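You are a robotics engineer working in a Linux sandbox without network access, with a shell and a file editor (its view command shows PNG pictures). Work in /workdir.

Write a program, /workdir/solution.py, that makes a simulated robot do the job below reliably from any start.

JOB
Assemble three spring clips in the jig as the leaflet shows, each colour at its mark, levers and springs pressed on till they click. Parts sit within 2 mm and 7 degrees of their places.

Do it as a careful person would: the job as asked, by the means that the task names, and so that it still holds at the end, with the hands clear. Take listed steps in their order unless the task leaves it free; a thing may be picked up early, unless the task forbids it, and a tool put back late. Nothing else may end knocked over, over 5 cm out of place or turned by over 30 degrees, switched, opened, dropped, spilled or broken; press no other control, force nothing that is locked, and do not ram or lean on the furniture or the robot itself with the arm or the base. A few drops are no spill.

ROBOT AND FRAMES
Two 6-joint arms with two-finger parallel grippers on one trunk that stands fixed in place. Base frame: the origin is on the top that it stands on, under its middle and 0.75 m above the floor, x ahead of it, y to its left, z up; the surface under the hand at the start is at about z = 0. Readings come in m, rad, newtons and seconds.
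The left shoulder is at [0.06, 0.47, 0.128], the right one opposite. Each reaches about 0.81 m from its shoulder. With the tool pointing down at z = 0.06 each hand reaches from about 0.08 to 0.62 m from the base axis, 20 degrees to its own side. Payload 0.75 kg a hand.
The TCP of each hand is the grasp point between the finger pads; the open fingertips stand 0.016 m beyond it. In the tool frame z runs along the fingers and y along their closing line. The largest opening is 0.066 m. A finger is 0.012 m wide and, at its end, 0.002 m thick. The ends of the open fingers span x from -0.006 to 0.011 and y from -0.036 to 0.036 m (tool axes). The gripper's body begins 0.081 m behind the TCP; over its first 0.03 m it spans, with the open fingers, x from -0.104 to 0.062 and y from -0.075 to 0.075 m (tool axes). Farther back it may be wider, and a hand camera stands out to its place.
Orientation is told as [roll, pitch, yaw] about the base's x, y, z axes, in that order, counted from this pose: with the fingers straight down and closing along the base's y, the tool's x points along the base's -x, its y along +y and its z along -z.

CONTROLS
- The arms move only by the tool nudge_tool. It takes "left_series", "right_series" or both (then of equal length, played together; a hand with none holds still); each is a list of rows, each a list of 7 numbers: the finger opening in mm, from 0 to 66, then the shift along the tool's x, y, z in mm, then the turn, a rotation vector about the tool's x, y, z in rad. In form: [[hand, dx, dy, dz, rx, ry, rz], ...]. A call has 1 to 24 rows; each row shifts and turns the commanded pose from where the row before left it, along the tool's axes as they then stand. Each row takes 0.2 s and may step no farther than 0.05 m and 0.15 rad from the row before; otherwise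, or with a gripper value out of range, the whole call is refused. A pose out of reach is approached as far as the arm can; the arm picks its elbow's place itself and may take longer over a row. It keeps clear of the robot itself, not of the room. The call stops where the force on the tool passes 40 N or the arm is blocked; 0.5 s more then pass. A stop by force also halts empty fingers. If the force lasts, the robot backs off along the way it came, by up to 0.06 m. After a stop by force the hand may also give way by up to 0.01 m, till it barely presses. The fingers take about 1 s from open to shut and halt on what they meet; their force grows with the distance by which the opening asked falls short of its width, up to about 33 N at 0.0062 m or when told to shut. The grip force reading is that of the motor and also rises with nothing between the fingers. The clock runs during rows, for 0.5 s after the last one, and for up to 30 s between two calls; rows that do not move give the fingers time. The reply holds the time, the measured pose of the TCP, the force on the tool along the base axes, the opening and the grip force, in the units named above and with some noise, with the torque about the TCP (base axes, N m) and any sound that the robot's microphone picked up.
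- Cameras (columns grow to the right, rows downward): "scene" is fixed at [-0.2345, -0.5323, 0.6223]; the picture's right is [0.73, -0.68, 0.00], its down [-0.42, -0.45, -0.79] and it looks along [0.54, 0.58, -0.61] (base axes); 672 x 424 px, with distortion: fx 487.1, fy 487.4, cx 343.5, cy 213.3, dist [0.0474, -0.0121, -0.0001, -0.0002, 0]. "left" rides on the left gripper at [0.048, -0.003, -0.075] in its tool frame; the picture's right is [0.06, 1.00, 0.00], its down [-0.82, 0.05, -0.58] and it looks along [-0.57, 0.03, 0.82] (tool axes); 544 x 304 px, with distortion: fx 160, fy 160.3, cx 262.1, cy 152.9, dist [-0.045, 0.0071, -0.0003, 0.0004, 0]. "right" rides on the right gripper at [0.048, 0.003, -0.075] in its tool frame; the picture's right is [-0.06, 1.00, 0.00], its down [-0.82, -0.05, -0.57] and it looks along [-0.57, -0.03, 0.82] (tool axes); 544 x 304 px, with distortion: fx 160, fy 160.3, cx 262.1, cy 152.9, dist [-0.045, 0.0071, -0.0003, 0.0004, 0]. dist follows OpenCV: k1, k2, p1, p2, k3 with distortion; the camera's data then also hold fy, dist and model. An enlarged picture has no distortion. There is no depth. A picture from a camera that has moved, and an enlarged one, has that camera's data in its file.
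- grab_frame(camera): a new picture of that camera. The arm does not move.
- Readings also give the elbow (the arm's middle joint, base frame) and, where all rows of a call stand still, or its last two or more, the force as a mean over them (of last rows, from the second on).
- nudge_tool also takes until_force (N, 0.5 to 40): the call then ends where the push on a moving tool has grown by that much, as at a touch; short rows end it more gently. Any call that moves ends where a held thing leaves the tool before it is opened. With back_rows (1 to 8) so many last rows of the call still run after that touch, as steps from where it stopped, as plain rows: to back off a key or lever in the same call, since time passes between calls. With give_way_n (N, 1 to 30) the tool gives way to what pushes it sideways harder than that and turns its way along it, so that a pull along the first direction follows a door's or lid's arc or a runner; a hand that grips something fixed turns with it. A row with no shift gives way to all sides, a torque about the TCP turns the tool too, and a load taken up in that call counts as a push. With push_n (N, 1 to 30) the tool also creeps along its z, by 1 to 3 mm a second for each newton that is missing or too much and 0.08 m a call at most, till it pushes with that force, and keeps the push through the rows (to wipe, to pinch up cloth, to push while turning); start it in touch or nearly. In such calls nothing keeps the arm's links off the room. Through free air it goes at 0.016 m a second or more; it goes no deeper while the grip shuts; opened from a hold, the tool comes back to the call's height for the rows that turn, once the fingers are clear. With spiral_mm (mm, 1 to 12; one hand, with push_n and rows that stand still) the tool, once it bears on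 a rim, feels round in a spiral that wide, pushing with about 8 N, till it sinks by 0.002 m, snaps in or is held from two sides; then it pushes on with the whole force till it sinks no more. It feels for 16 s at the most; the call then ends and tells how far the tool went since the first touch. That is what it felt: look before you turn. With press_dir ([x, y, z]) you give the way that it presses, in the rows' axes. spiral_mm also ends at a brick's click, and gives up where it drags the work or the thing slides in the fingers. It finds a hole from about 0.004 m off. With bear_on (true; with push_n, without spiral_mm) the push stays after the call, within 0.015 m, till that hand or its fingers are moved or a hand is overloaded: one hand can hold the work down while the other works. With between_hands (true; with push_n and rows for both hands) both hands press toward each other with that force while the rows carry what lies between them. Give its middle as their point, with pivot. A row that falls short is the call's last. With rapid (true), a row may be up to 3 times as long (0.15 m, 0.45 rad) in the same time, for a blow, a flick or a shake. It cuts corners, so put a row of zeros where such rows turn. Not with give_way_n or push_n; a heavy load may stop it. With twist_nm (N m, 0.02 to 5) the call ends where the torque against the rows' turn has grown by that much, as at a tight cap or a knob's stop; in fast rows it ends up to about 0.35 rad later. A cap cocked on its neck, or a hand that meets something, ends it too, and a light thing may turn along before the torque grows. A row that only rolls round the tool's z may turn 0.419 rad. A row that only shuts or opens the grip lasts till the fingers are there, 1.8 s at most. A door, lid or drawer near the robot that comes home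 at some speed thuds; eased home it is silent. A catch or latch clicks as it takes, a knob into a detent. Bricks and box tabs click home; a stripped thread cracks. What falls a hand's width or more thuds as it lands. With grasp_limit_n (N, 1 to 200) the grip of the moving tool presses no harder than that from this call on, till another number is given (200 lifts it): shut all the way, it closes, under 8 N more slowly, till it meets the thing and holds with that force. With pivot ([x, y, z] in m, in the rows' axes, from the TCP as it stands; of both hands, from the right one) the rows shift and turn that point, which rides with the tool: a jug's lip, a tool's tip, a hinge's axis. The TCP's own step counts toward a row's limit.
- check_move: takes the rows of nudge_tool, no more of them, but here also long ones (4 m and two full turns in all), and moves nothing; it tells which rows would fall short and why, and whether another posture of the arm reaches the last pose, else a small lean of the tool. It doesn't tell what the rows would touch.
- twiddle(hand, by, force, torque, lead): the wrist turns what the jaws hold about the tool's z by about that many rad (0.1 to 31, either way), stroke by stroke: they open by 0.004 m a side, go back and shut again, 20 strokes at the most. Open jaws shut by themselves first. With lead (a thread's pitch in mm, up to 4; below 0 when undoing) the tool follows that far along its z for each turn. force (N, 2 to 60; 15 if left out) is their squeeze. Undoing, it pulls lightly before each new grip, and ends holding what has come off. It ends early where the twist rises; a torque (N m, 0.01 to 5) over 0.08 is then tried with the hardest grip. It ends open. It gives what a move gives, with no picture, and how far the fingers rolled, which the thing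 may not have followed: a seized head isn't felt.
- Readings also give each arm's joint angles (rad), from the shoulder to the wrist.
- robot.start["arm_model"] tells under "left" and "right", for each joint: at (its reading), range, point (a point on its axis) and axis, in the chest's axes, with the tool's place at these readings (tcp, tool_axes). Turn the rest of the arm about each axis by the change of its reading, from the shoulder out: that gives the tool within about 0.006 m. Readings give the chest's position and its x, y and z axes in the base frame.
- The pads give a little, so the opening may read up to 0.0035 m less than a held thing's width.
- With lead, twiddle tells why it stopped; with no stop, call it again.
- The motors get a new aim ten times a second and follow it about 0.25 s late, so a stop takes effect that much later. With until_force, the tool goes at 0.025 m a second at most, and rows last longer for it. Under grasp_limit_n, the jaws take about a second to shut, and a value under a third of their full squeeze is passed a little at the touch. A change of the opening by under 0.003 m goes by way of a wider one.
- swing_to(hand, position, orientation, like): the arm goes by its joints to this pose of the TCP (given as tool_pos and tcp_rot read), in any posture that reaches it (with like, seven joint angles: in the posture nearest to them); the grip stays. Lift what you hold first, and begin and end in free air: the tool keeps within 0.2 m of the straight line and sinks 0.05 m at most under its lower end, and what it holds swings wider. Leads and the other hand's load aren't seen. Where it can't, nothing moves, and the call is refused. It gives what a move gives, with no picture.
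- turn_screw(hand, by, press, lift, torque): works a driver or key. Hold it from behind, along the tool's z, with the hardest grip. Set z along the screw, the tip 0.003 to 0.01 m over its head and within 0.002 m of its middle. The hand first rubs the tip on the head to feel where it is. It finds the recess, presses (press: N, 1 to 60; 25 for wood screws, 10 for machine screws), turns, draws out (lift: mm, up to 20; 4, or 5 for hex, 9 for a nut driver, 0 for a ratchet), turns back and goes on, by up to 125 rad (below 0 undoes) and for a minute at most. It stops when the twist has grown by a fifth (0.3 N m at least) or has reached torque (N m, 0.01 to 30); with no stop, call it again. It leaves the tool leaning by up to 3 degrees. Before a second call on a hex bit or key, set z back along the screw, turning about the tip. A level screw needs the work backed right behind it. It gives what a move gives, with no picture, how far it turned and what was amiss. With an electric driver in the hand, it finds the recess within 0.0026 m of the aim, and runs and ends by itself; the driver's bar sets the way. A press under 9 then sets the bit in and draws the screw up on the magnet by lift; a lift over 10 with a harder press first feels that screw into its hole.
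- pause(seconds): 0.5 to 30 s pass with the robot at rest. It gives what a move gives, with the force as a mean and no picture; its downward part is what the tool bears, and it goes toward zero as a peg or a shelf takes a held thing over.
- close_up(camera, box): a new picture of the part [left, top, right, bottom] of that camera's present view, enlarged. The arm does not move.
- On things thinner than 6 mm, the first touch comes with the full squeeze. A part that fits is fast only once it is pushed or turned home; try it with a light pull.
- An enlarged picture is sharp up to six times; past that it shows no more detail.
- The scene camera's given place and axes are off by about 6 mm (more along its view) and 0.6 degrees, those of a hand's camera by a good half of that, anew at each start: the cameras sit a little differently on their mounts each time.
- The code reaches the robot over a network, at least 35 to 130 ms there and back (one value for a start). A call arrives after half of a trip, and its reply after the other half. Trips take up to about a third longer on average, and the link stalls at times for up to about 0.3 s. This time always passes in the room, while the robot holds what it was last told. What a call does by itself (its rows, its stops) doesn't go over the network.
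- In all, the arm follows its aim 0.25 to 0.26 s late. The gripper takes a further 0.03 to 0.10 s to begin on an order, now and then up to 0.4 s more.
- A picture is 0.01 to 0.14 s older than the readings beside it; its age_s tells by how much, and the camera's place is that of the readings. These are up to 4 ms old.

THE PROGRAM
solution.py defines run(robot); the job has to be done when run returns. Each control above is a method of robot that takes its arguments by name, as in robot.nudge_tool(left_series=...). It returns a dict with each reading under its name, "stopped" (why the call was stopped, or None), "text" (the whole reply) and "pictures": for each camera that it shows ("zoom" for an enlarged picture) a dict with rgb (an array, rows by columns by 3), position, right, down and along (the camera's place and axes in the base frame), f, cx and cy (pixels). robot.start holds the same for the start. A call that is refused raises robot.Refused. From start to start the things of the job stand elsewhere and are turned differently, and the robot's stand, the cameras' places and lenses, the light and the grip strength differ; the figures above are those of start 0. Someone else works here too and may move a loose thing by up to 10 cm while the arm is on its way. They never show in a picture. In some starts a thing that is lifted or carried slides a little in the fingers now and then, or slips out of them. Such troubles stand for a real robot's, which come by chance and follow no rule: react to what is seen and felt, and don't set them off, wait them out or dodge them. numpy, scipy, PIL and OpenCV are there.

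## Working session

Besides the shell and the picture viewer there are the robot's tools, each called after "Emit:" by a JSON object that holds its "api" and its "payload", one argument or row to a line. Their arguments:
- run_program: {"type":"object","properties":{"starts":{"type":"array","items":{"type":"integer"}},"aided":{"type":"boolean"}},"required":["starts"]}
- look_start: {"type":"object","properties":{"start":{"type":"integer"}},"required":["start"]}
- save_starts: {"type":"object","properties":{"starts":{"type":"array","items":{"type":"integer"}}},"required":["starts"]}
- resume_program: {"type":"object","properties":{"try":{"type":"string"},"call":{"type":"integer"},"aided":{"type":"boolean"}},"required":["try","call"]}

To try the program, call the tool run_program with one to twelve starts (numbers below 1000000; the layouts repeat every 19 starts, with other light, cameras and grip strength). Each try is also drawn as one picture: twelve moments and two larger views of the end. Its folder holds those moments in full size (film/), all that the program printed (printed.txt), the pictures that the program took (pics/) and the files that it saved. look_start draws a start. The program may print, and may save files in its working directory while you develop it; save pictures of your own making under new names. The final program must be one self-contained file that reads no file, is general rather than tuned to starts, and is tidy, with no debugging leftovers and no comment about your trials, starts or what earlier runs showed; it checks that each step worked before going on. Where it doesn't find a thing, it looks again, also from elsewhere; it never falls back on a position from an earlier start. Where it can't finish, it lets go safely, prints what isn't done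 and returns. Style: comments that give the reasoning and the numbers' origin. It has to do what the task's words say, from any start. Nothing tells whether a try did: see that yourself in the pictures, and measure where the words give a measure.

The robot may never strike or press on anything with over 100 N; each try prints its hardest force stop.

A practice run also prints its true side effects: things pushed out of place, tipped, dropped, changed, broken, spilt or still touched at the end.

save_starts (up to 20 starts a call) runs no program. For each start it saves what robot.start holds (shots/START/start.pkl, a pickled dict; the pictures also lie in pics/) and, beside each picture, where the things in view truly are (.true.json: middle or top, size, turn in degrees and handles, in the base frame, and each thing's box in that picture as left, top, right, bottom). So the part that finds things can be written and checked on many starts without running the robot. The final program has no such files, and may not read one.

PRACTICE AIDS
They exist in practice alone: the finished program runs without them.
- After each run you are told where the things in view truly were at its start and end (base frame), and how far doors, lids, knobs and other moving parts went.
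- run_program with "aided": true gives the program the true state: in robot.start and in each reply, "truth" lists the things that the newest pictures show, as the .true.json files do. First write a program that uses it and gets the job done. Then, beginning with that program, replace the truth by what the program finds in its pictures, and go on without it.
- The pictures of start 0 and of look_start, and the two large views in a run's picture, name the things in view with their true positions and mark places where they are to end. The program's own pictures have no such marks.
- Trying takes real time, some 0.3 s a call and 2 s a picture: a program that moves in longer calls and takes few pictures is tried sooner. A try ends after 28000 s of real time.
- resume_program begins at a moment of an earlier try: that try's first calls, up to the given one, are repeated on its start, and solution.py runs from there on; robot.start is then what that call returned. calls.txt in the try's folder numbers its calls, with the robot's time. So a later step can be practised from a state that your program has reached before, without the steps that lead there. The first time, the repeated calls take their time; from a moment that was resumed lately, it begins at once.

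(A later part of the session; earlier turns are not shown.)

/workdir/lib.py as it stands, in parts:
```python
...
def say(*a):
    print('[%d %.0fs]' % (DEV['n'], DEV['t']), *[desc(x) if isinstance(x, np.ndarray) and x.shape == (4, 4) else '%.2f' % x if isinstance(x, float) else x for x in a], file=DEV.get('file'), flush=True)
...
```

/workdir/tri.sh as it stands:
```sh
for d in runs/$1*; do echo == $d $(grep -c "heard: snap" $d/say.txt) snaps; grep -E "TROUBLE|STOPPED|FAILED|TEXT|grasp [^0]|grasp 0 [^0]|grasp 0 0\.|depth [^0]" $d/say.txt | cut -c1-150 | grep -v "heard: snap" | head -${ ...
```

Emit:
{"api": "run_program", "payload": {
  "starts": [40,59,44,46,49,47,45,51]
}}

```text
start 40: the program ran to its end; ended at 874 s after 615 calls; force stops 0; side effects: none; picture: runs/030_start40/film.png
truly, at the start (base frame, m): large clip base middle [0.235, 0.231, 0.021], turned -30.0 degrees; large clip base middle [0.209, 0.191, 0.021], turned 145.0 degrees; large clip base middle [0.187, 0.147, 0.021], turned -34.0 degrees; red clip lever middle [0.352, -0.301, 0.017], turned 12.0 degrees; large clip spring middle [0.403, 0.189, 0.006], turned -98.0 degrees; yellow clip lever middle [0.352, -0.351, 0.017], turned 18.0 degrees; large clip spring middle [0.437, -0.091, 0.006], turned -18.0 degrees; blue clip lever middle [0.33, -0.257, 0.017], turned -163.0 degrees; large clip spring middle [0.533, -0.27, 0.006], turned -94.0 degrees; ribbed parts board middle [0.21, 0.19, 0.008], turned -122.0 degrees; leaflet middle [0.58, -0.036, 0.133], turned -90.0 degrees; ribbed parts board middle [0.344, -0.303, 0.008], turned -75.0 degrees; brass thumb nut middle [0.295, 0.4, 0.009], turned 90.0 degrees; brass thumb nut middle [0.23, 0.4, 0.009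], turned 90.0 degrees; thick black washer middle [0.46, 0.413, 0.016], turned -90.0 degrees; brass core insert middle [0.3, 0.475, 0.008], turned -80.0 degrees
truly, at the end (base frame, m): large clip base middle [0.281, 0.012, 0.026], turned 0.0 degrees; large clip base middle [0.281, -0.05, 0.026], turned 0.0 degrees; large clip base middle [0.281, -0.112, 0.026], turned 0.0 degrees; red clip lever middle [0.276, 0.012, 0.027], turned 0.0 degrees; large clip spring middle [0.268, 0.012, 0.026], turned -1.0 degrees; yellow clip lever middle [0.277, -0.05, 0.027], turned 0.0 degrees; large clip spring middle [0.268, -0.112, 0.026], turned -179.0 degrees; blue clip lever middle [0.277, -0.112, 0.027], turned 0.0 degrees; large clip spring middle [0.268, -0.05, 0.026], turned -3.0 degrees; ribbed parts board middle [0.21, 0.19, 0.008], turned -122.0 degrees; brass thumb nut middle [0.23, 0.4, 0.009], turned 90.0 degrees; ribbed parts board middle [0.344, -0.303, 0.008], turned -75.0 degrees; brass thumb nut middle [0.295, 0.4, 0.009], turned 90.0 degrees; black core insert middle [0.23, 0.475, 0.008], turned -87.0 degrees; brass core insert middle [0.3, 0.475, 0.008], turned -80.0 degrees; brass core insert middle [0.23, 0.535, 0.008], turned -85.0 degrees
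All three clips are assembled.

start 59: the program ran to its end; ended at 792 s after 531 calls; force stops 0; side effects: none; picture: runs/030_start59/film.png
truly, at the start (base frame, m): large clip base middle [0.235, 0.231, 0.021], turned -30.0 degrees; large clip base middle [0.209, 0.191, 0.021], turned 145.0 degrees; large clip base middle [0.187, 0.147, 0.021], turned -34.0 degrees; red clip lever middle [0.352, -0.301, 0.017], turned 12.0 degrees; large clip spring middle [0.403, 0.188, 0.006], turned -98.0 degrees; yellow clip lever middle [0.352, -0.351, 0.017], turned 18.0 degrees; large clip spring middle [0.437, -0.091, 0.006], turned -18.0 degrees; blue clip lever middle [0.33, -0.257, 0.017], turned -163.0 degrees; large clip spring middle [0.533, -0.27, 0.006], turned -94.0 degrees; ribbed parts board middle [0.21, 0.19, 0.008], turned -122.0 degrees; ribbed parts board middle [0.344, -0.303, 0.008], turned -75.0 degrees; leaflet middle [0.58, -0.036, 0.133], turned -90.0 degrees; brass thumb nut middle [0.295, 0.4, 0.009], turned 90.0 degrees; brass thumb nut middle [0.23, 0.4, 0.009], turned 90.0 degrees; thick black washer middle [0.46, 0.413, 0.016], turned -90.0 degrees; brass core insert middle [0.3, 0.475, 0.008], turned -80.0 degrees
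truly, at the end (base frame, m): large clip base middle [0.281, 0.012, 0.026], turned 0.0 degrees; large clip base middle [0.281, -0.113, 0.026], turned 0.0 degrees; large clip base middle [0.281, -0.051, 0.026], turned 0.0 degrees; red clip lever middle [0.277, 0.012, 0.027], turned 0.0 degrees; large clip spring middle [0.268, 0.012, 0.026], turned -3.0 degrees; yellow clip lever middle [0.277, -0.051, 0.027], turned 0.0 degrees; large clip spring middle [0.268, -0.112, 0.026], turned 179.0 degrees; blue clip lever middle [0.277, -0.113, 0.027], turned 0.0 degrees; large clip spring middle [0.268, -0.05, 0.026], turned 0.0 degrees; ribbed parts board middle [0.21, 0.19, 0.008], turned -122.0 degrees; brass thumb nut middle [0.23, 0.4, 0.009], turned 90.0 degrees; ribbed parts board middle [0.344, -0.303, 0.008], turned -75.0 degrees; brass thumb nut middle [0.295, 0.4, 0.009], turned 90.0 degrees; black core insert middle [0.23, 0.475, 0.008], turned -87.0 degrees; brass core insert middle [0.3, 0.475, 0.008], turned -80.0 degrees; brass core insert middle [0.23, 0.535, 0.008], turned -85.0 degrees
All three clips are assembled.

start 44: the program ran to its end; ended at 770 s after 565 calls; force stops 0; side effects: none; picture: runs/030_start44/film.png
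truly, at the start (base frame, m): large clip base middle [0.333, 0.224, 0.021], turned 6.0 degrees; large clip base middle [0.336, 0.176, 0.021], turned -179.0 degrees; large clip base middle [0.346, 0.128, 0.021], turned 2.0 degrees; red clip lever middle [0.241, -0.276, 0.017], turned -33.0 degrees; large clip spring middle [0.353, -0.047, 0.006], turned 6.0 degrees; yellow clip lever middle [0.206, -0.311, 0.017], turned -27.0 degrees; large clip spring middle [0.356, -0.096, 0.006], turned -36.0 degrees; blue clip lever middle [0.256, -0.23, 0.017], turned 152.0 degrees; large clip spring middle [0.49, -0.243, 0.006], turned 24.0 degrees; ribbed parts board middle [0.339, 0.176, 0.008], turned -86.0 degrees; ribbed parts board middle [0.234, -0.272, 0.008], turned -120.0 degrees; leaflet middle [0.539, 0.02, 0.133], turned -93.0 degrees; brass thumb nut middle [0.295, 0.4, 0.009], turned 90.0 degrees; brass thumb nut middle [0.23, 0.4, 0.009], turned 90.0 degrees; thick black washer middle [0.46, 0.413, 0.016], turned -90.0 degrees; brass core insert middle [0.3, 0.475, 0.008], turned -80.0 degrees
truly, at the end (base frame, m): large clip base middle [0.281, 0.011, 0.026], turned 0.0 degrees; large clip base middle [0.281, -0.051, 0.026], turned 0.0 degrees; large clip base middle [0.281, -0.113, 0.026], turned 0.0 degrees; red clip lever middle [0.277, 0.011, 0.027], turned 0.0 degrees; large clip spring middle [0.268, 0.012, 0.026], turned 180.0 degrees; yellow clip lever middle [0.277, -0.051, 0.027], turned -1.0 degrees; large clip spring middle [0.268, -0.112, 0.026], turned 180.0 degrees; blue clip lever middle [0.277, -0.113, 0.027], turned 0.0 degrees; large clip spring middle [0.268, -0.05, 0.026], turned 179.0 degrees; ribbed parts board middle [0.234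, -0.272, 0.008], turned -120.0 degrees; brass thumb nut middle [0.23, 0.4, 0.009], turned 90.0 degrees; brass thumb nut middle [0.295, 0.4, 0.009], turned 90.0 degrees; ribbed parts board middle [0.339, 0.176, 0.008], turned -86.0 degrees; black core insert middle [0.23, 0.475, 0.008], turned -87.0 degrees; brass core insert middle [0.3, 0.475, 0.008], turned -80.0 degrees; brass core insert middle [0.23, 0.535, 0.008], turned -85.0 degrees
All three clips are assembled.

start 46: the program ran to its end; ended at 937 s after 632 calls; force stops 0; side effects: none; picture: runs/030_start46/film.png
truly, at the start (base frame, m): large clip base middle [0.201, 0.25, 0.021], turned -7.0 degrees; large clip base middle [0.193, 0.202, 0.021], turned 168.0 degrees; large clip base middle [0.191, 0.154, 0.021], turned -11.0 degrees; red clip lever middle [0.321, -0.294, 0.017], turned 25.0 degrees; large clip spring middle [0.316, 0.167, 0.006], turned 175.0 degrees; yellow clip lever middle [0.332, -0.342, 0.017], turned 31.0 degrees; large clip spring middle [0.434, -0.205, 0.006], turned 104.0 degrees; blue clip lever middle [0.29, -0.256, 0.017], turned -150.0 degrees; large clip spring middle [0.445, -0.338, 0.006], turned 55.0 degrees; leaflet middle [0.509, 0.047, 0.133], turned -101.0 degrees; ribbed parts board middle [0.196, 0.202, 0.008], turned -99.0 degrees; ribbed parts board middle [0.314, -0.297, 0.008], turned -62.0 degrees; brass thumb nut middle [0.295, 0.4, 0.009], turned 90.0 degrees; brass thumb nut middle [0.23, 0.4, 0.009], turned 90.0 degrees; thick black washer middle [0.46, 0.413, 0.016], turned -90.0 degrees; brass core insert middle [0.3, 0.475, 0.008], turned -80.0 degrees
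truly, at the end (base frame, m): large clip base middle [0.281, 0.012, 0.026], turned 0.0 degrees; large clip base middle [0.281, -0.05, 0.026], turned 0.0 degrees; large clip base middle [0.281, -0.112, 0.026], turned 0.0 degrees; red clip lever middle [0.277, 0.012, 0.027], turned 0.0 degrees; large clip spring middle [0.268, -0.05, 0.026], turned -180.0 degrees; yellow clip lever middle [0.277, -0.05, 0.027], turned 0.0 degrees; large clip spring middle [0.268, 0.012, 0.026], turned -180.0 degrees; blue clip lever middle [0.277, -0.112, 0.027], turned 0.0 degrees; large clip spring middle [0.268, -0.112, 0.026], turned 179.0 degrees; ribbed parts board middle [0.314, -0.297, 0.008], turned -62.0 degrees; ribbed parts board middle [0.196, 0.202, 0.008], turned -99.0 degrees; brass thumb nut middle [0.23, 0.4, 0.009], turned 90.0 degrees; brass thumb nut middle [0.295, 0.4, 0.009], turned 90.0 degrees; black core insert middle [0.23, 0.475, 0.008], turned -87.0 degrees; brass core insert middle [0.3, 0.475, 0.008], turned -80.0 degrees; brass core insert middle [0.23, 0.535, 0.008], turned -85.0 degrees
All three clips are assembled.

start 49: the program ran to its end; ended at 805 s after 577 calls; force stops 0; side effects: none; picture: runs/030_start49/film.png
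truly, at the start (base frame, m): large clip base middle [0.188, 0.22, 0.021], turned -23.0 degrees; large clip base middle [0.167, 0.177, 0.021], turned 152.0 degrees; large clip base middle [0.151, 0.13, 0.021], turned -27.0 degrees; red clip lever middle [0.216, -0.315, 0.017], turned 28.0 degrees; large clip spring middle [0.264, 0.14, 0.006], turned 74.0 degrees; yellow clip lever middle [0.23, -0.362, 0.017], turned 34.0 degrees; large clip spring middle [0.327, -0.061, 0.006], turned 136.0 degrees; blue clip lever middle [0.182, -0.279, 0.017], turned -147.0 degrees; large clip spring middle [0.17, -0.195, 0.006], turned -151.0 degrees; ribbed parts board middle [0.169, 0.175, 0.008], turned -115.0 degrees; leaflet middle [0.521, 0.004, 0.133], turned -73.0 degrees; brass thumb nut middle [0.245, 0.4, 0.009], turned 90.0 degrees; thick black washer middle [0.41, 0.413, 0.016], turned -90.0 degrees; brass thumb nut middle [0.18, 0.4, 0.009], turned 90.0 degrees; copper sprue bush middle [0.41, 0.465, 0.019], turned -90.0 degrees; brass core insert middle [0.25, 0.475, 0.008], turned -80.0 degrees
truly, at the end (base frame, m): large clip base middle [0.231, 0.013, 0.026], turned 0.0 degrees; large clip base middle [0.231, -0.05, 0.026], turned 0.0 degrees; large clip base middle [0.231, -0.113, 0.026], turned 0.0 degrees; red clip lever middle [0.227, 0.013, 0.027], turned 0.0 degrees; large clip spring middle [0.218, 0.012, 0.026], turned 0.0 degrees; yellow clip lever middle [0.227, -0.05, 0.027], turned 0.0 degrees; large clip spring middle [0.218, -0.112, 0.026], turned 180.0 degrees; blue clip lever middle [0.227, -0.113, 0.027], turned 0.0 degrees; large clip spring middle [0.218, -0.05, 0.026], turned 176.0 degrees; ribbed parts board middle [0.209, -0.319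, 0.008], turned -59.0 degrees; brass thumb nut middle [0.245, 0.4, 0.009], turned 90.0 degrees; brass thumb nut middle [0.18, 0.4, 0.009], turned 90.0 degrees; ribbed parts board middle [0.169, 0.175, 0.008], turned -115.0 degrees; brass core insert middle [0.25, 0.475, 0.008], turned -80.0 degrees; black core insert middle [0.18, 0.475, 0.008], turned -87.0 degrees; thick black washer middle [0.41, 0.413, 0.016], turned -90.0 degrees
All three clips are assembled.

start 47: the program ran to its end; ended at 721 s after 510 calls; force stops 0; side effects: none; picture: runs/030_start47/film.png
truly, at the start (base frame, m): large clip base middle [0.272, 0.224, 0.021], turned 13.0 degrees; large clip base middle [0.281, 0.177, 0.021], turned -172.0 degrees; large clip base middle [0.296, 0.13, 0.021], turned 9.0 degrees; red clip lever middle [0.219, -0.28, 0.017], turned 26.0 degrees; large clip spring middle [0.407, 0.136, 0.006], turned -75.0 degrees; yellow clip lever middle [0.231, -0.329, 0.017], turned 32.0 degrees; large clip spring middle [0.378, -0.247, 0.006], turned 6.0 degrees; blue clip lever middle [0.187, -0.243, 0.017], turned -149.0 degrees; large clip spring middle [0.329, -0.234, 0.006], turned -31.0 degrees; ribbed parts board middle [0.283, 0.177, 0.008], turned -79.0 degrees; ribbed parts board middle [0.212, -0.284, 0.008], turned -61.0 degrees; leaflet middle [0.543, 0.075, 0.133], turned -88.0 degrees; brass thumb nut middle [0.295, 0.4, 0.009], turned 90.0 degrees; brass thumb nut middle [0.23, 0.4, 0.009], turned 90.0 degrees; thick black washer middle [0.46, 0.413, 0.016], turned -90.0 degrees; brass core insert middle [0.3, 0.475, 0.008], turned -80.0 degrees
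truly, at the end (base frame, m): large clip base middle [0.281, 0.012, 0.026], turned 0.0 degrees; large clip base middle [0.282, -0.051, 0.026], turned 0.0 degrees; large clip base middle [0.281, -0.113, 0.026], turned 0.0 degrees; red clip lever middle [0.277, 0.012, 0.027], turned 0.0 degrees; large clip spring middle [0.268, 0.012, 0.026], turned -180.0 degrees; yellow clip lever middle [0.277, -0.051, 0.027], turned 0.0 degrees; large clip spring middle [0.268, -0.112, 0.026], turned 179.0 degrees; blue clip lever middle [0.277, -0.113, 0.027], turned 0.0 degrees; large clip spring middle [0.269, -0.051, 0.026], turned 0.0 degrees; ribbed parts board middle [0.212, -0.284, 0.008], turned -61.0 degrees; brass thumb nut middle [0.23, 0.4, 0.009], turned 90.0 degrees; ribbed parts board middle [0.283, 0.177, 0.008], turned -79.0 degrees; brass thumb nut middle [0.295, 0.4, 0.009], turned 90.0 degrees; black core insert middle [0.23, 0.475, 0.008], turned -87.0 degrees; brass core insert middle [0.3, 0.475, 0.008], turned -80.0 degrees; brass core insert middle [0.23, 0.535, 0.008], turned -85.0 degrees
All three clips are assembled.

start 45: the program ran to its end; ended at 641 s after 453 calls; force stops 0; side effects: none; picture: runs/030_start45/film.png
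truly, at the start (base frame, m): large clip base middle [0.176, 0.277, 0.021], turned -21.0 degrees; large clip base middle [0.157, 0.234, 0.021], turned 154.0 degrees; large clip base middle [0.143, 0.187, 0.021], turned -25.0 degrees; red clip lever middle [0.359, -0.231, 0.017], turned -5.0 degrees; large clip spring middle [0.389, 0.018, 0.006], turned -65.0 degrees; yellow clip lever middle [0.344, -0.278, 0.017], turned 1.0 degrees; large clip spring middle [0.364, -0.116, 0.006], turned 1.0 degrees; blue clip lever middle [0.35, -0.182, 0.017], turned -180.0 degrees; large clip spring middle [0.446, -0.054, 0.006], turned -65.0 degrees; ribbed parts board middle [0.351, -0.23, 0.008], turned -92.0 degrees; leaflet middle [0.581, -0.051, 0.133], turned -86.0 degrees; ribbed parts board middle [0.159, 0.232, 0.008], turned -113.0 degrees; brass thumb nut middle [0.295, 0.45, 0.009], turned 90.0 degrees; brass thumb nut middle [0.23, 0.45, 0.009], turned 90.0 degrees; thick black washer middle [0.46, 0.463, 0.016], turned -90.0 degrees; copper sprue bush middle [0.46, 0.515, 0.019], turned -90.0 degrees
truly, at the end (base frame, m): large clip base middle [0.281, 0.063, 0.026], turned 0.0 degrees; large clip base middle [0.281, 0.0, 0.026], turned 0.0 degrees; large clip base middle [0.281, -0.062, 0.026], turned 0.0 degrees; red clip lever middle [0.276, 0.063, 0.027], turned 0.0 degrees; large clip spring middle [0.268, 0.063, 0.026], turned -179.0 degrees; yellow clip lever middle [0.277, 0.0, 0.027], turned 0.0 degrees; large clip spring middle [0.268, -0.062, 0.026], turned -180.0 degrees; blue clip lever middle [0.277, -0.062, 0.027], turned 0.0 degrees; large clip spring middle [0.268, 0.0, 0.026], turned -180.0 degrees; ribbed parts board middle [0.159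, 0.232, 0.008], turned -113.0 degrees; ribbed parts board middle [0.351, -0.23, 0.008], turned -92.0 degrees; brass thumb nut middle [0.23, 0.45, 0.009], turned 90.0 degrees; brass thumb nut middle [0.295, 0.45, 0.009], turned 90.0 degrees; black core insert middle [0.23, 0.525, 0.008], turned -87.0 degrees; brass core insert middle [0.3, 0.525, 0.008], turned -80.0 degrees; thick black washer middle [0.46, 0.463, 0.016], turned -90.0 degrees
All three clips are assembled.

start 51: the program ran to its end; ended at 776 s after 566 calls; force stops 0; side effects: none; picture: runs/030_start51/film.png
truly, at the start (base frame, m): large clip base middle [0.368, 0.296, 0.021], turned -13.0 degrees; large clip base middle [0.354, 0.251, 0.021], turned 162.0 degrees; large clip base middle [0.347, 0.202, 0.021], turned -17.0 degrees; red clip lever middle [0.309, -0.198, 0.017], turned 23.0 degrees; large clip spring middle [0.373, 0.007, 0.006], turned -98.0 degrees; yellow clip lever middle [0.318, -0.247, 0.017], turned 29.0 degrees; large clip spring middle [0.435, 0.003, 0.006], turned 33.0 degrees; blue clip lever middle [0.279, -0.159, 0.017], turned -152.0 degrees; large clip spring middle [0.394, -0.245, 0.006], turned 178.0 degrees; ribbed parts board middle [0.302, -0.202, 0.008], turned -64.0 degrees; ribbed parts board middle [0.357, 0.25, 0.008], turned -105.0 degrees; leaflet middle [0.602, 0.062, 0.133], turned -87.0 degrees; brass thumb nut middle [0.295, 0.5, 0.009], turned 90.0 degrees; brass thumb nut middle [0.23, 0.5, 0.009], turned 90.0 degrees
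truly, at the end (base frame, m): large clip base middle [0.281, 0.051, 0.026], turned 0.0 degrees; large clip base middle [0.281, 0.113, 0.026], turned 0.0 degrees; large clip base middle [0.281, -0.011, 0.026], turned 0.0 degrees; red clip lever middle [0.276, 0.113, 0.027], turned 0.0 degrees; large clip spring middle [0.268, 0.113, 0.026], turned 1.0 degrees; yellow clip lever middle [0.277, 0.051, 0.027], turned 0.0 degrees; large clip spring middle [0.268, -0.011, 0.026], turned 180.0 degrees; blue clip lever middle [0.277, -0.011, 0.027], turned 0.0 degrees; large clip spring middle [0.268, 0.051, 0.026], turned 0.0 degrees; ribbed parts board middle [0.302, -0.202, 0.008], turned -64.0 degrees; ribbed parts board middle [0.357, 0.25, 0.008], turned -105.0 degrees; brass thumb nut middle [0.23, 0.5, 0.009], turned 90.0 degrees; brass thumb nut middle [0.295, 0.5, 0.009], turned 90.0 degrees; black core insert middle [0.23, 0.575, 0.008], turned -87.0 degrees; brass core insert middle [0.3, 0.575, 0.008], turned -80.0 degrees; thick black washer middle [0.46, 0.513, 0.016], turned -90.0 degrees
All three clips are assembled.
```

```bash
cd /workdir && bash tri.sh 030 && python3 - <<'EOF'
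import glob,re
for d in sorted(glob.glob('runs/030*')):
    L=open(d+'/say.txt').read().split('\n')
    for i,l in enumerate(L):
        if '] leaflet (' in l: print(d[-2:],L[i-1][:70],'|',l[10:75],'|',L[i+1][-12:],L[i+2][-12:])
EOF
ls runs/030_start40 | head -5; ls runs/030_start40/film
```

```text
== runs/030_start40 6 snaps
[519 746s] grasp 0 0.50
== runs/030_start44 6 snaps
[191 251s] TROUBLE the base is no longer where it was
[475 639s] grasp 0 0.50
== runs/030_start45 6 snaps
[388 530s] grasp 0 0.10
== runs/030_start46 6 snaps
[378 566s] grasp 0 0.50
== runs/030_start47 6 snaps
[318 430s] grasp 0 0.20
== runs/030_start49 6 snaps
== runs/030_start51 6 snaps
== runs/030_start59 6 snaps
[444 656s] grasp 0 0.50
40 [351 507s] located spring left (405.42 189.16 2.18 | 0.0 0.0 82.0) |  leaflet (490.42 124.16 -0.07 | 0.0 0.0 0.0) 48.00 | 07s] depth 0 s] grasp 0 0
40 [422 608s] located spring right (437.05 -87.13 1.79 | 0.0 0.0 166.2) |  leaflet (485.35 -89.67 -0.45 | 0.0 0.0 1.0) 97.51 | 08s] depth 0 s] grasp 0 0
40 [517 746s] located spring right (533.25 -266.60 3.19 | 0.0 0.0 85.8) |  leaflet (484.08 -174.07 -0.38 | 0.0 0.0 -1.0) 67.51 | 46s] depth 0 grasp 0 0.50
44 [28 44s] located base left (340.18 221.33 14.65 | 0.0 0.0 8.0) | eaflet (466.72 173.38 -3.31 | 0.0 0.0 -2.0) 60.03 | 44s] depth 0 s] grasp 0 0
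44 [157 199s] located base left (341.81 174.12 13.01 | 0.0 0.0 -177.6) |  leaflet (461.59 156.73 -2.68 | 0.0 0.0 -3.0) 78.60 | 99s] depth 0 s] grasp 0 0
44 [360 469s] located spring right (355.22 -49.60 0.64 | 0.0 0.0 3.6) |  leaflet (443.75 -54.00 -0.08 | 0.0 0.0 -3.0) 115.68 | 69s] depth 0 s] grasp 0 0
44 [424 569s] located spring right (353.75 -97.89 8.20 | 0.0 0.0 143.7) |  leaflet (440.84 -87.79 0.03 | 0.0 0.0 -3.0) 101.12 | 69s] depth 0 s] grasp 0 0
44 [473 639s] located spring right (490.02 -241.99 2.64 | 0.0 0.0 24.2) |  leaflet (435.88 -131.87 -0.30 | 0.0 0.0 -4.0) 50.12 | 39s] depth 0 grasp 0 0.50
45 [149 193s] located red lever right (362.39 -228.11 15.28 | 0.0 0.0 -5. |  leaflet (504.65 -184.23 -1.43 | 0.0 0.0 3.0) 83.12 | 93s] depth 0 s] grasp 0 0
45 [214 281s] located blue lever right (352.65 -180.56 14.66 | 0.0 0.0 17 |  leaflet (498.90 -160.63 -1.43 | 0.0 0.0 3.0) 107.19 | 81s] depth 0 s] grasp 0 0
45 [288 387s] located spring left (390.74 17.16 6.66 | 0.0 0.0 115.0) |  leaflet (489.23 -3.51 -1.82 | 0.0 0.0 5.0) 111.90 | 87s] depth 0 s] grasp 0 0
45 [332 448s] located spring right (365.63 -114.06 1.96 | 0.0 0.0 179.2) |  leaflet (496.38 -116.68 -2.22 | 0.0 0.0 4.0) 121.80 | 48s] depth 0 s] grasp 0 0
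45 [386 530s] located spring right (445.49 -52.46 3.29 | 0.0 0.0 115.5) |  leaflet (485.52 -14.54 -1.70 | 0.0 0.0 5.0) 122.49 | 30s] depth 0 grasp 0 0.10
46 [376 566s] located spring right (433.58 -206.03 8.14 | 0.0 0.0 103.2) |  leaflet (386.49 -92.69 0.94 | 0.0 0.0 -12.0) 48.16 | 66s] depth 0 grasp 0 0.50
46 [544 813s] located spring left (311.72 164.17 1.06 | 0.0 0.0 -3.7) |  leaflet (433.99 155.52 -1.60 | 0.0 0.0 -9.0) 117.47 | 13s] depth 0 s] grasp 0 0
47 [316 430s] located spring left (408.59 136.96 3.28 | 0.0 0.0 103.8) |  leaflet (447.86 132.41 4.49 | 0.0 0.0 2.0) 95.60 | 30s] depth 0 grasp 0 0.20
49 [402 562s] located spring left (263.20 132.70 4.27 | 0.0 0.0 73.3) |  leaflet (396.91 94.47 -0.78 | 0.0 0.0 16.0) 78.98 | 62s] depth 0 s] grasp 0 0
49 [445 621s] located spring right (328.43 -61.55 5.52 | 0.0 0.0 136.1) |  leaflet (447.95 -67.47 1.40 | 0.0 0.0 16.0) 125.48 | 21s] depth 0 s] grasp 0 0
51 [298 388s] located spring left (374.20 4.28 2.13 | 0.0 0.0 82.7) |  leaflet (515.00 9.66 -1.87 | 0.0 0.0 3.0) 138.68 | 88s] depth 0 s] grasp 0 0
51 [350 459s] located spring left (438.08 1.40 2.41 | 0.0 0.0 32.7) |  leaflet (517.28 -23.22 -1.28 | 0.0 0.0 3.0) 107.64 | 59s] depth 0 s] grasp 0 0
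59 [312 471s] located spring left (405.38 189.29 2.30 | 0.0 0.0 82.8) |  leaflet (489.84 127.36 -0.43 | 0.0 0.0 -2.0) 46.02 | 71s] depth 0 s] grasp 0 0
59 [359 541s] located spring right (433.03 -88.97 10.93 | 0.0 0.0 162.4) |  leaflet (487.03 -101.47 -0.82 | 0.0 0.0 0.0) 95.50 | 41s] depth 0 s] grasp 0 0
59 [442 656s] located spring right (532.72 -266.57 3.47 | 0.0 0.0 86.2) |  leaflet (483.54 -174.04 -0.66 | 0.0 0.0 -1.0) 67.51 | 56s] depth 0 grasp 0 0.50
calls.txt
film
film.png
log.pkl
o004.jpg
00_0s.png
01_44s.png
02_80s.png
03_102s.png
04_149s.png
05_205s.png
06_284s.png
07_398s.png
08_545s.png
09_641s.png
10_752s.png
11_874s.png
```

```bash
cd /workdir; ls; wc -l src/*.py; ls runs | tail -20
```

```text
__pycache__
an1.py
an10.py
an2.py
an3.py
an4.py
an5.py
an6.py
an7.py
an8.py
an9.py
both.py
build.sh
cases.py
dev.py
devlib.py
exp.py
exp2.py
gaps.py
getsurv.py
jigfit.pkl
lib.py
m_base.py
m_fing.py
m_jig.py
m_lever.py
m_spr.py
mont.py
moved.py
mv.py
pics
plot.py
q.py
runs
shots
showcall.py
solution.py
src
src_v1
src_v2
src_v3
start0
t_cam.py
t_cam2.py
t_fing.py
t_fric.py
t_fric2.py
t_fric3.py
t_hunt.py
t_ins.py
t_ins2.py
t_jig.py
t_lay.py
t_leaf.py
t_leaf2.py
t_push.py
t_rec.py
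t_sat.py
t_set.py
t_sight.py
t_spr.py
t_st.py
t_surv.py
t_y.py
tri.sh
v
vt.py
   80 src/10_geometry.py
  147 src/20_shapes.py
  155 src/30_vision.py
  319 src/40_hand.py
  169 src/50_survey.py
  535 src/60_job.py
 1405 total
029_start38
029_start40
029_start41
029_start42
029_start43
029_start44
029_start45
029_start46
029_start47
029_start49
029_start51
029_start59
030_start40
030_start44
030_start45
030_start46
030_start47
030_start49
030_start51
030_start59
```

```bash
cd /workdir; cat src/10_geometry.py src/20_shapes.py
```

```text
"""Assemble three spring clips in their jig: bases, then levers, then springs.

The arms' readings are some millimetres and degrees off, while the parts fit to half a millimetre.
So every grasp and every joint is made by sight: the hand camera sees the fingers, the held part
and its seat in one picture, edge models of them are fitted to it, and the hand moves by the
difference. Lengths are in mm, angles in rad, poses are 4 x 4 matrices.
"""
import contextlib
import itertools
from dataclasses import dataclass

import cv2
import numpy as np
from numpy.linalg import inv, norm
from scipy.optimize import lsq_linear
from scipy.spatial import cKDTree
from scipy.spatial.transform import Rotation


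# ---------------------------------------------------------------------------------------- poses

def frame(rotation=np.eye(3), origin=(0, 0, 0)):
    pose = np.eye(4)
    pose[:3, :3], pose[:3, 3] = rotation, origin
    return pose


def turn(vector):
    return Rotation.from_rotvec(vector).as_matrix()


def turn_vector(rotation):
    return Rotation.from_matrix(rotation).as_rotvec()


def flat(x=0, y=0, z=0, yaw=0):
    """The pose of a thing that lies level."""
    return frame(turn([0, 0, yaw]), (x, y, z))


def yaw_of(pose):
    return np.arctan2(pose[1, 0], pose[0, 0])


def tilt_of(pose):
    return np.arccos(np.clip(pose[2, 2], -1, 1))


def levelled(pose):
    return flat(*pose[:3, 3], yaw_of(pose))


def wrap(angle):
    return (angle + np.pi) % (2 * np.pi) - np.pi


def put(pose, points):
    return np.asarray(points, float) @ pose[:3, :3].T + pose[:3, 3]


def difference(goal, pose):
    """Shift and turn, along the outer axes, that lead from pose to goal."""
    return np.r_[goal[:3, 3] - pose[:3, 3], turn_vector(goal[:3, :3] @ pose[:3, :3].T)]


def displaced(pose, step):
    """The pose after such a shift and turn."""
    return frame(turn(step[3:]) @ pose[:3, :3], pose[:3, 3] + step[:3])


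def raised(pose, height):
    return flat(z=height) @ pose


# The robot's tool frame has z down the fingers. The hand frame used here is that frame turned
# over, with its origin between the fingertips (16 mm beyond the TCP): fingers straight down is
# then flat(x, y, z, yaw), like a part that lies level. The camera is on its -x side.
TOOL_TO_HAND = frame(np.diag([-1.0, 1.0, -1.0]), (0, 0, 16))


# --------------------------------------------------------------------------------------- shapes

class Shape:
    """Flat faces, which hide what is behind them, and the edges to look for in a picture."""

    def __init__(self, faces=(), edges=()):
        self.faces = list(faces)
        self.edges = np.reshape(edges, (-1, 2, 3))

    def __add__(self, other):
        return Shape(self.faces + other.faces, np.r_[self.edges, other.edges])

    def at(self, pose):
        return Shape([put(pose, face) for face in self.faces], put(pose, self.edges))

    def solid(self):
        return Shape(self.faces)

    def hides(self, points, eye):
        """For each point, whether a face lies between it and the eye."""
        rays = eye - points
        rays /= norm(rays, axis=1, keepdims=True)
        hidden = np.zeros(len(points), bool)
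        for face in self.faces:
            after = np.roll(face, -1, axis=0)
            normal = np.cross(face, after).sum(axis=0)
            way = (face[0] - points) @ normal / (rays @ normal + 1e-12)
            behind = np.flatnonzero(~hidden & (way > 0.1))
            u, v = np.argsort(abs(normal))[:2]
            hit = points[behind, None] + rays[behind, None] * way[behind, None, None]
            share = (hit[..., v] - face[:, v]) / (after[:, v] - face[:, v] + 1e-12)
            crossed = (share >= 0) & (share < 1)
            crossed &= hit[..., u] < face[:, u] + share * (after[:, u] - face[:, u])
            hidden[behind[crossed.sum(axis=1) % 2 == 1]] = True
        return hidden


def loop(points):
    return np.stack([points, np.roll(points, -1, axis=0)], axis=1)


def lifted(outline, height, axis='z'):
    """A plane outline in space: its two coordinates fill the axes other than the one named."""
    return np.insert(np.asarray(outline, float), 'xyz'.index(axis), height, axis=1)


def loft(low, high):
    """The solid between two outlines; the upper one's edges come first, and so count first."""
    walls = [np.r_[a, b[::-1]] for a, b in zip(loop(low), loop(high))]
    return Shape([low, high] + walls, np.r_[loop(high), loop(low), np.stack([low, high], axis=1)])


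def prism(outline, low, high, axis='z'):
    return loft(lifted(outline, low, axis), lifted(outline, high, axis))


def drawn(outline, height):
    """Edges only: the rim of a hole, or a painted patch."""
    return Shape(edges=loop(lifted(outline, height)))


def box(x0, x1, y0, y1):
    return [(x0, y0), (x1, y0), (x1, y1), (x0, y1)]


def mirrored(half):
    return half + [(x, -y) for x, y in reversed(half) if y]


def with_twin(shape):
    """A shape and its mirror image in y."""
    return shape + shape.at(np.diag([1.0, -1.0, 1.0, 1.0]))


# All sizes below were measured in enlarged hand camera pictures, scaled by the clip's stated
# length of 50 mm. A part's origin is under its middle, and x points away from the colour marks.

def base_shape():
    plate, post = 2.62, 11.32
    outline = mirrored([(-25, 8.07), (-22.58, 11.33), (-1.6, 11.35), (6.73, 8.95), (10.44, 10.84),
                        (14.61, 11.3), (18.67, 10.14), (22.03, 7.65), (24.25, 4.06), (25, 0)])
    hole = [(16.11 + 3.46 * np.cos(a), 3.46 * np.sin(a)) for a in np.arange(12) * np.pi / 6]
    side = [(-7.81, plate), (-7.81, 10.44), (-7.11, post), (-5.58, post), (-4.88, 10.44),
            (-4.88, plate)]
    return (prism(outline, 0, plate) + drawn(hole, plate)
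            + with_twin(drawn(box(-17.55, -8.0, 4.88, 7.16), plate) + prism(side, 9.28, 11.35, 'y')))


def lever_shape():
    top = 3.56
    outline = mirrored([(-18, 8.72), (-15.74, 11.87), (-4.18, 12.52), (-3.95, 8.82), (-0.08, 8.85),
                        (0.24, 13.78), (8.53, 14.78), (18, 6.44)])
    return (prism(outline, 0, top) + drawn(box(13.06, 14.09, -3.51, 3.51), top)
            + with_twin(drawn(box(-13.06, -3.77, 4.8, 7.22), top)))


def spring_shape():
    """A U of strip steel that stands on its legs, with a window in its back."""
    width = 3.87
    outer = [(6.31, 0), (6.08, 2.47), (6.31, 8.02), (5.63, 9.11), (3.63, 10.18), (2.04, 10.74), (0, 11.06)]
    inner = [(5.63, 0), (5.34, 2.47), (5.6, 7.8), (5.12, 8.6), (3.33, 9.52), (1.86, 10.01), (0, 10.33)]
    half = prism(outer + inner[::-1], width, -width, 'x')
    rims = [edge for edge in half.edges if edge[:, 1].any() and
            (edge[0, 0] == edge[1, 0] or not edge[:, 2].any())]
    window = np.array([(-1.69, 0, 11.1), (-1.69, 2.0, 10.78), (1.69, 2.0, 10.78), (1.69, 0, 11.1)])
    return with_twin(Shape(half.faces, np.r_[rims, loop(window)[:3]]))


NEST_PITCH = 62.0
NEST_HEIGHT = 9.7   # of a nest's floor above the jig's plate
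NEST_FLOOR = 20.0   # and above the table
MARK_X = -41.3      # of a colour mark's middle from its nest's middle


def nest_shape():
    """A block with a waist for the fingers, six chamfered tabs, and the mark before it."""
    block = mirrored([(-29.25, 15.4), (-15.4, 15.4), (-15.4, 8.45), (6.65, 8.45), (6.65, 15.4),
                      (29.25, 15.4)])

    def tab(inner, outer):
        return [(inner, 0), (inner, 2.7), ((inner + outer) / 2, 4.65), (outer, 4.65), (outer, 0)]

    sides = prism(tab(11.75, 15.4), -23.25, -16.4, 'x') + prism(tab(11.75, 15.4), 8.7, 18.55, 'x')
    ends = prism(tab(25.3, 29.25), -7.75, 7.75, 'y') + prism(tab(-25.3, -29.25), -7.75, 7.75, 'y')
    mark = drawn(box(MARK_X - 6.05, MARK_X + 6.05, -13.05, 13.05), -NEST_HEIGHT)
    return prism(block, -NEST_HEIGHT, 0) + with_twin(sides) + ends + mark


def finger_shape(gap, margin=0.0):
    """Both fingers in the hand frame; with a margin, as something to stay clear of in pictures."""
    def section(height):
        return lifted(box(-5 - 0.2 * height - margin, 5 + 0.356 * height + margin,
                          gap / 2 - 0.12 + 0.1 * height - margin,
                          gap / 2 + 1.51 + 0.453 * height + margin), height - margin)

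    tip, up = section(0), section(25)
    edges = [(tip[0], tip[1]), (tip[0], tip[3]), (tip[0], up[0]), (tip[1], up[1]), (tip[3], up[3])]
    return with_twin(Shape(loft(tip, section(80)).faces, edges))


# Points round the underside of the gripper's body, whose size is stated, in the hand frame.
BODY = np.concatenate([np.linspace(*edge, 12) for edge in loop(lifted(box(-62, 104, -75, 75), 97))])
BASE, LEVER, SPRING, NEST = base_shape(), lever_shape(), spring_shape(), nest_shape()
NESTS = [flat(y=k * NEST_PITCH) for k in (1, 0, -1)]
JIG = sum((NEST.at(nest) for nest in NESTS), drawn(box(-51.55, 38.95, -107, 107), -NEST_HEIGHT))
```

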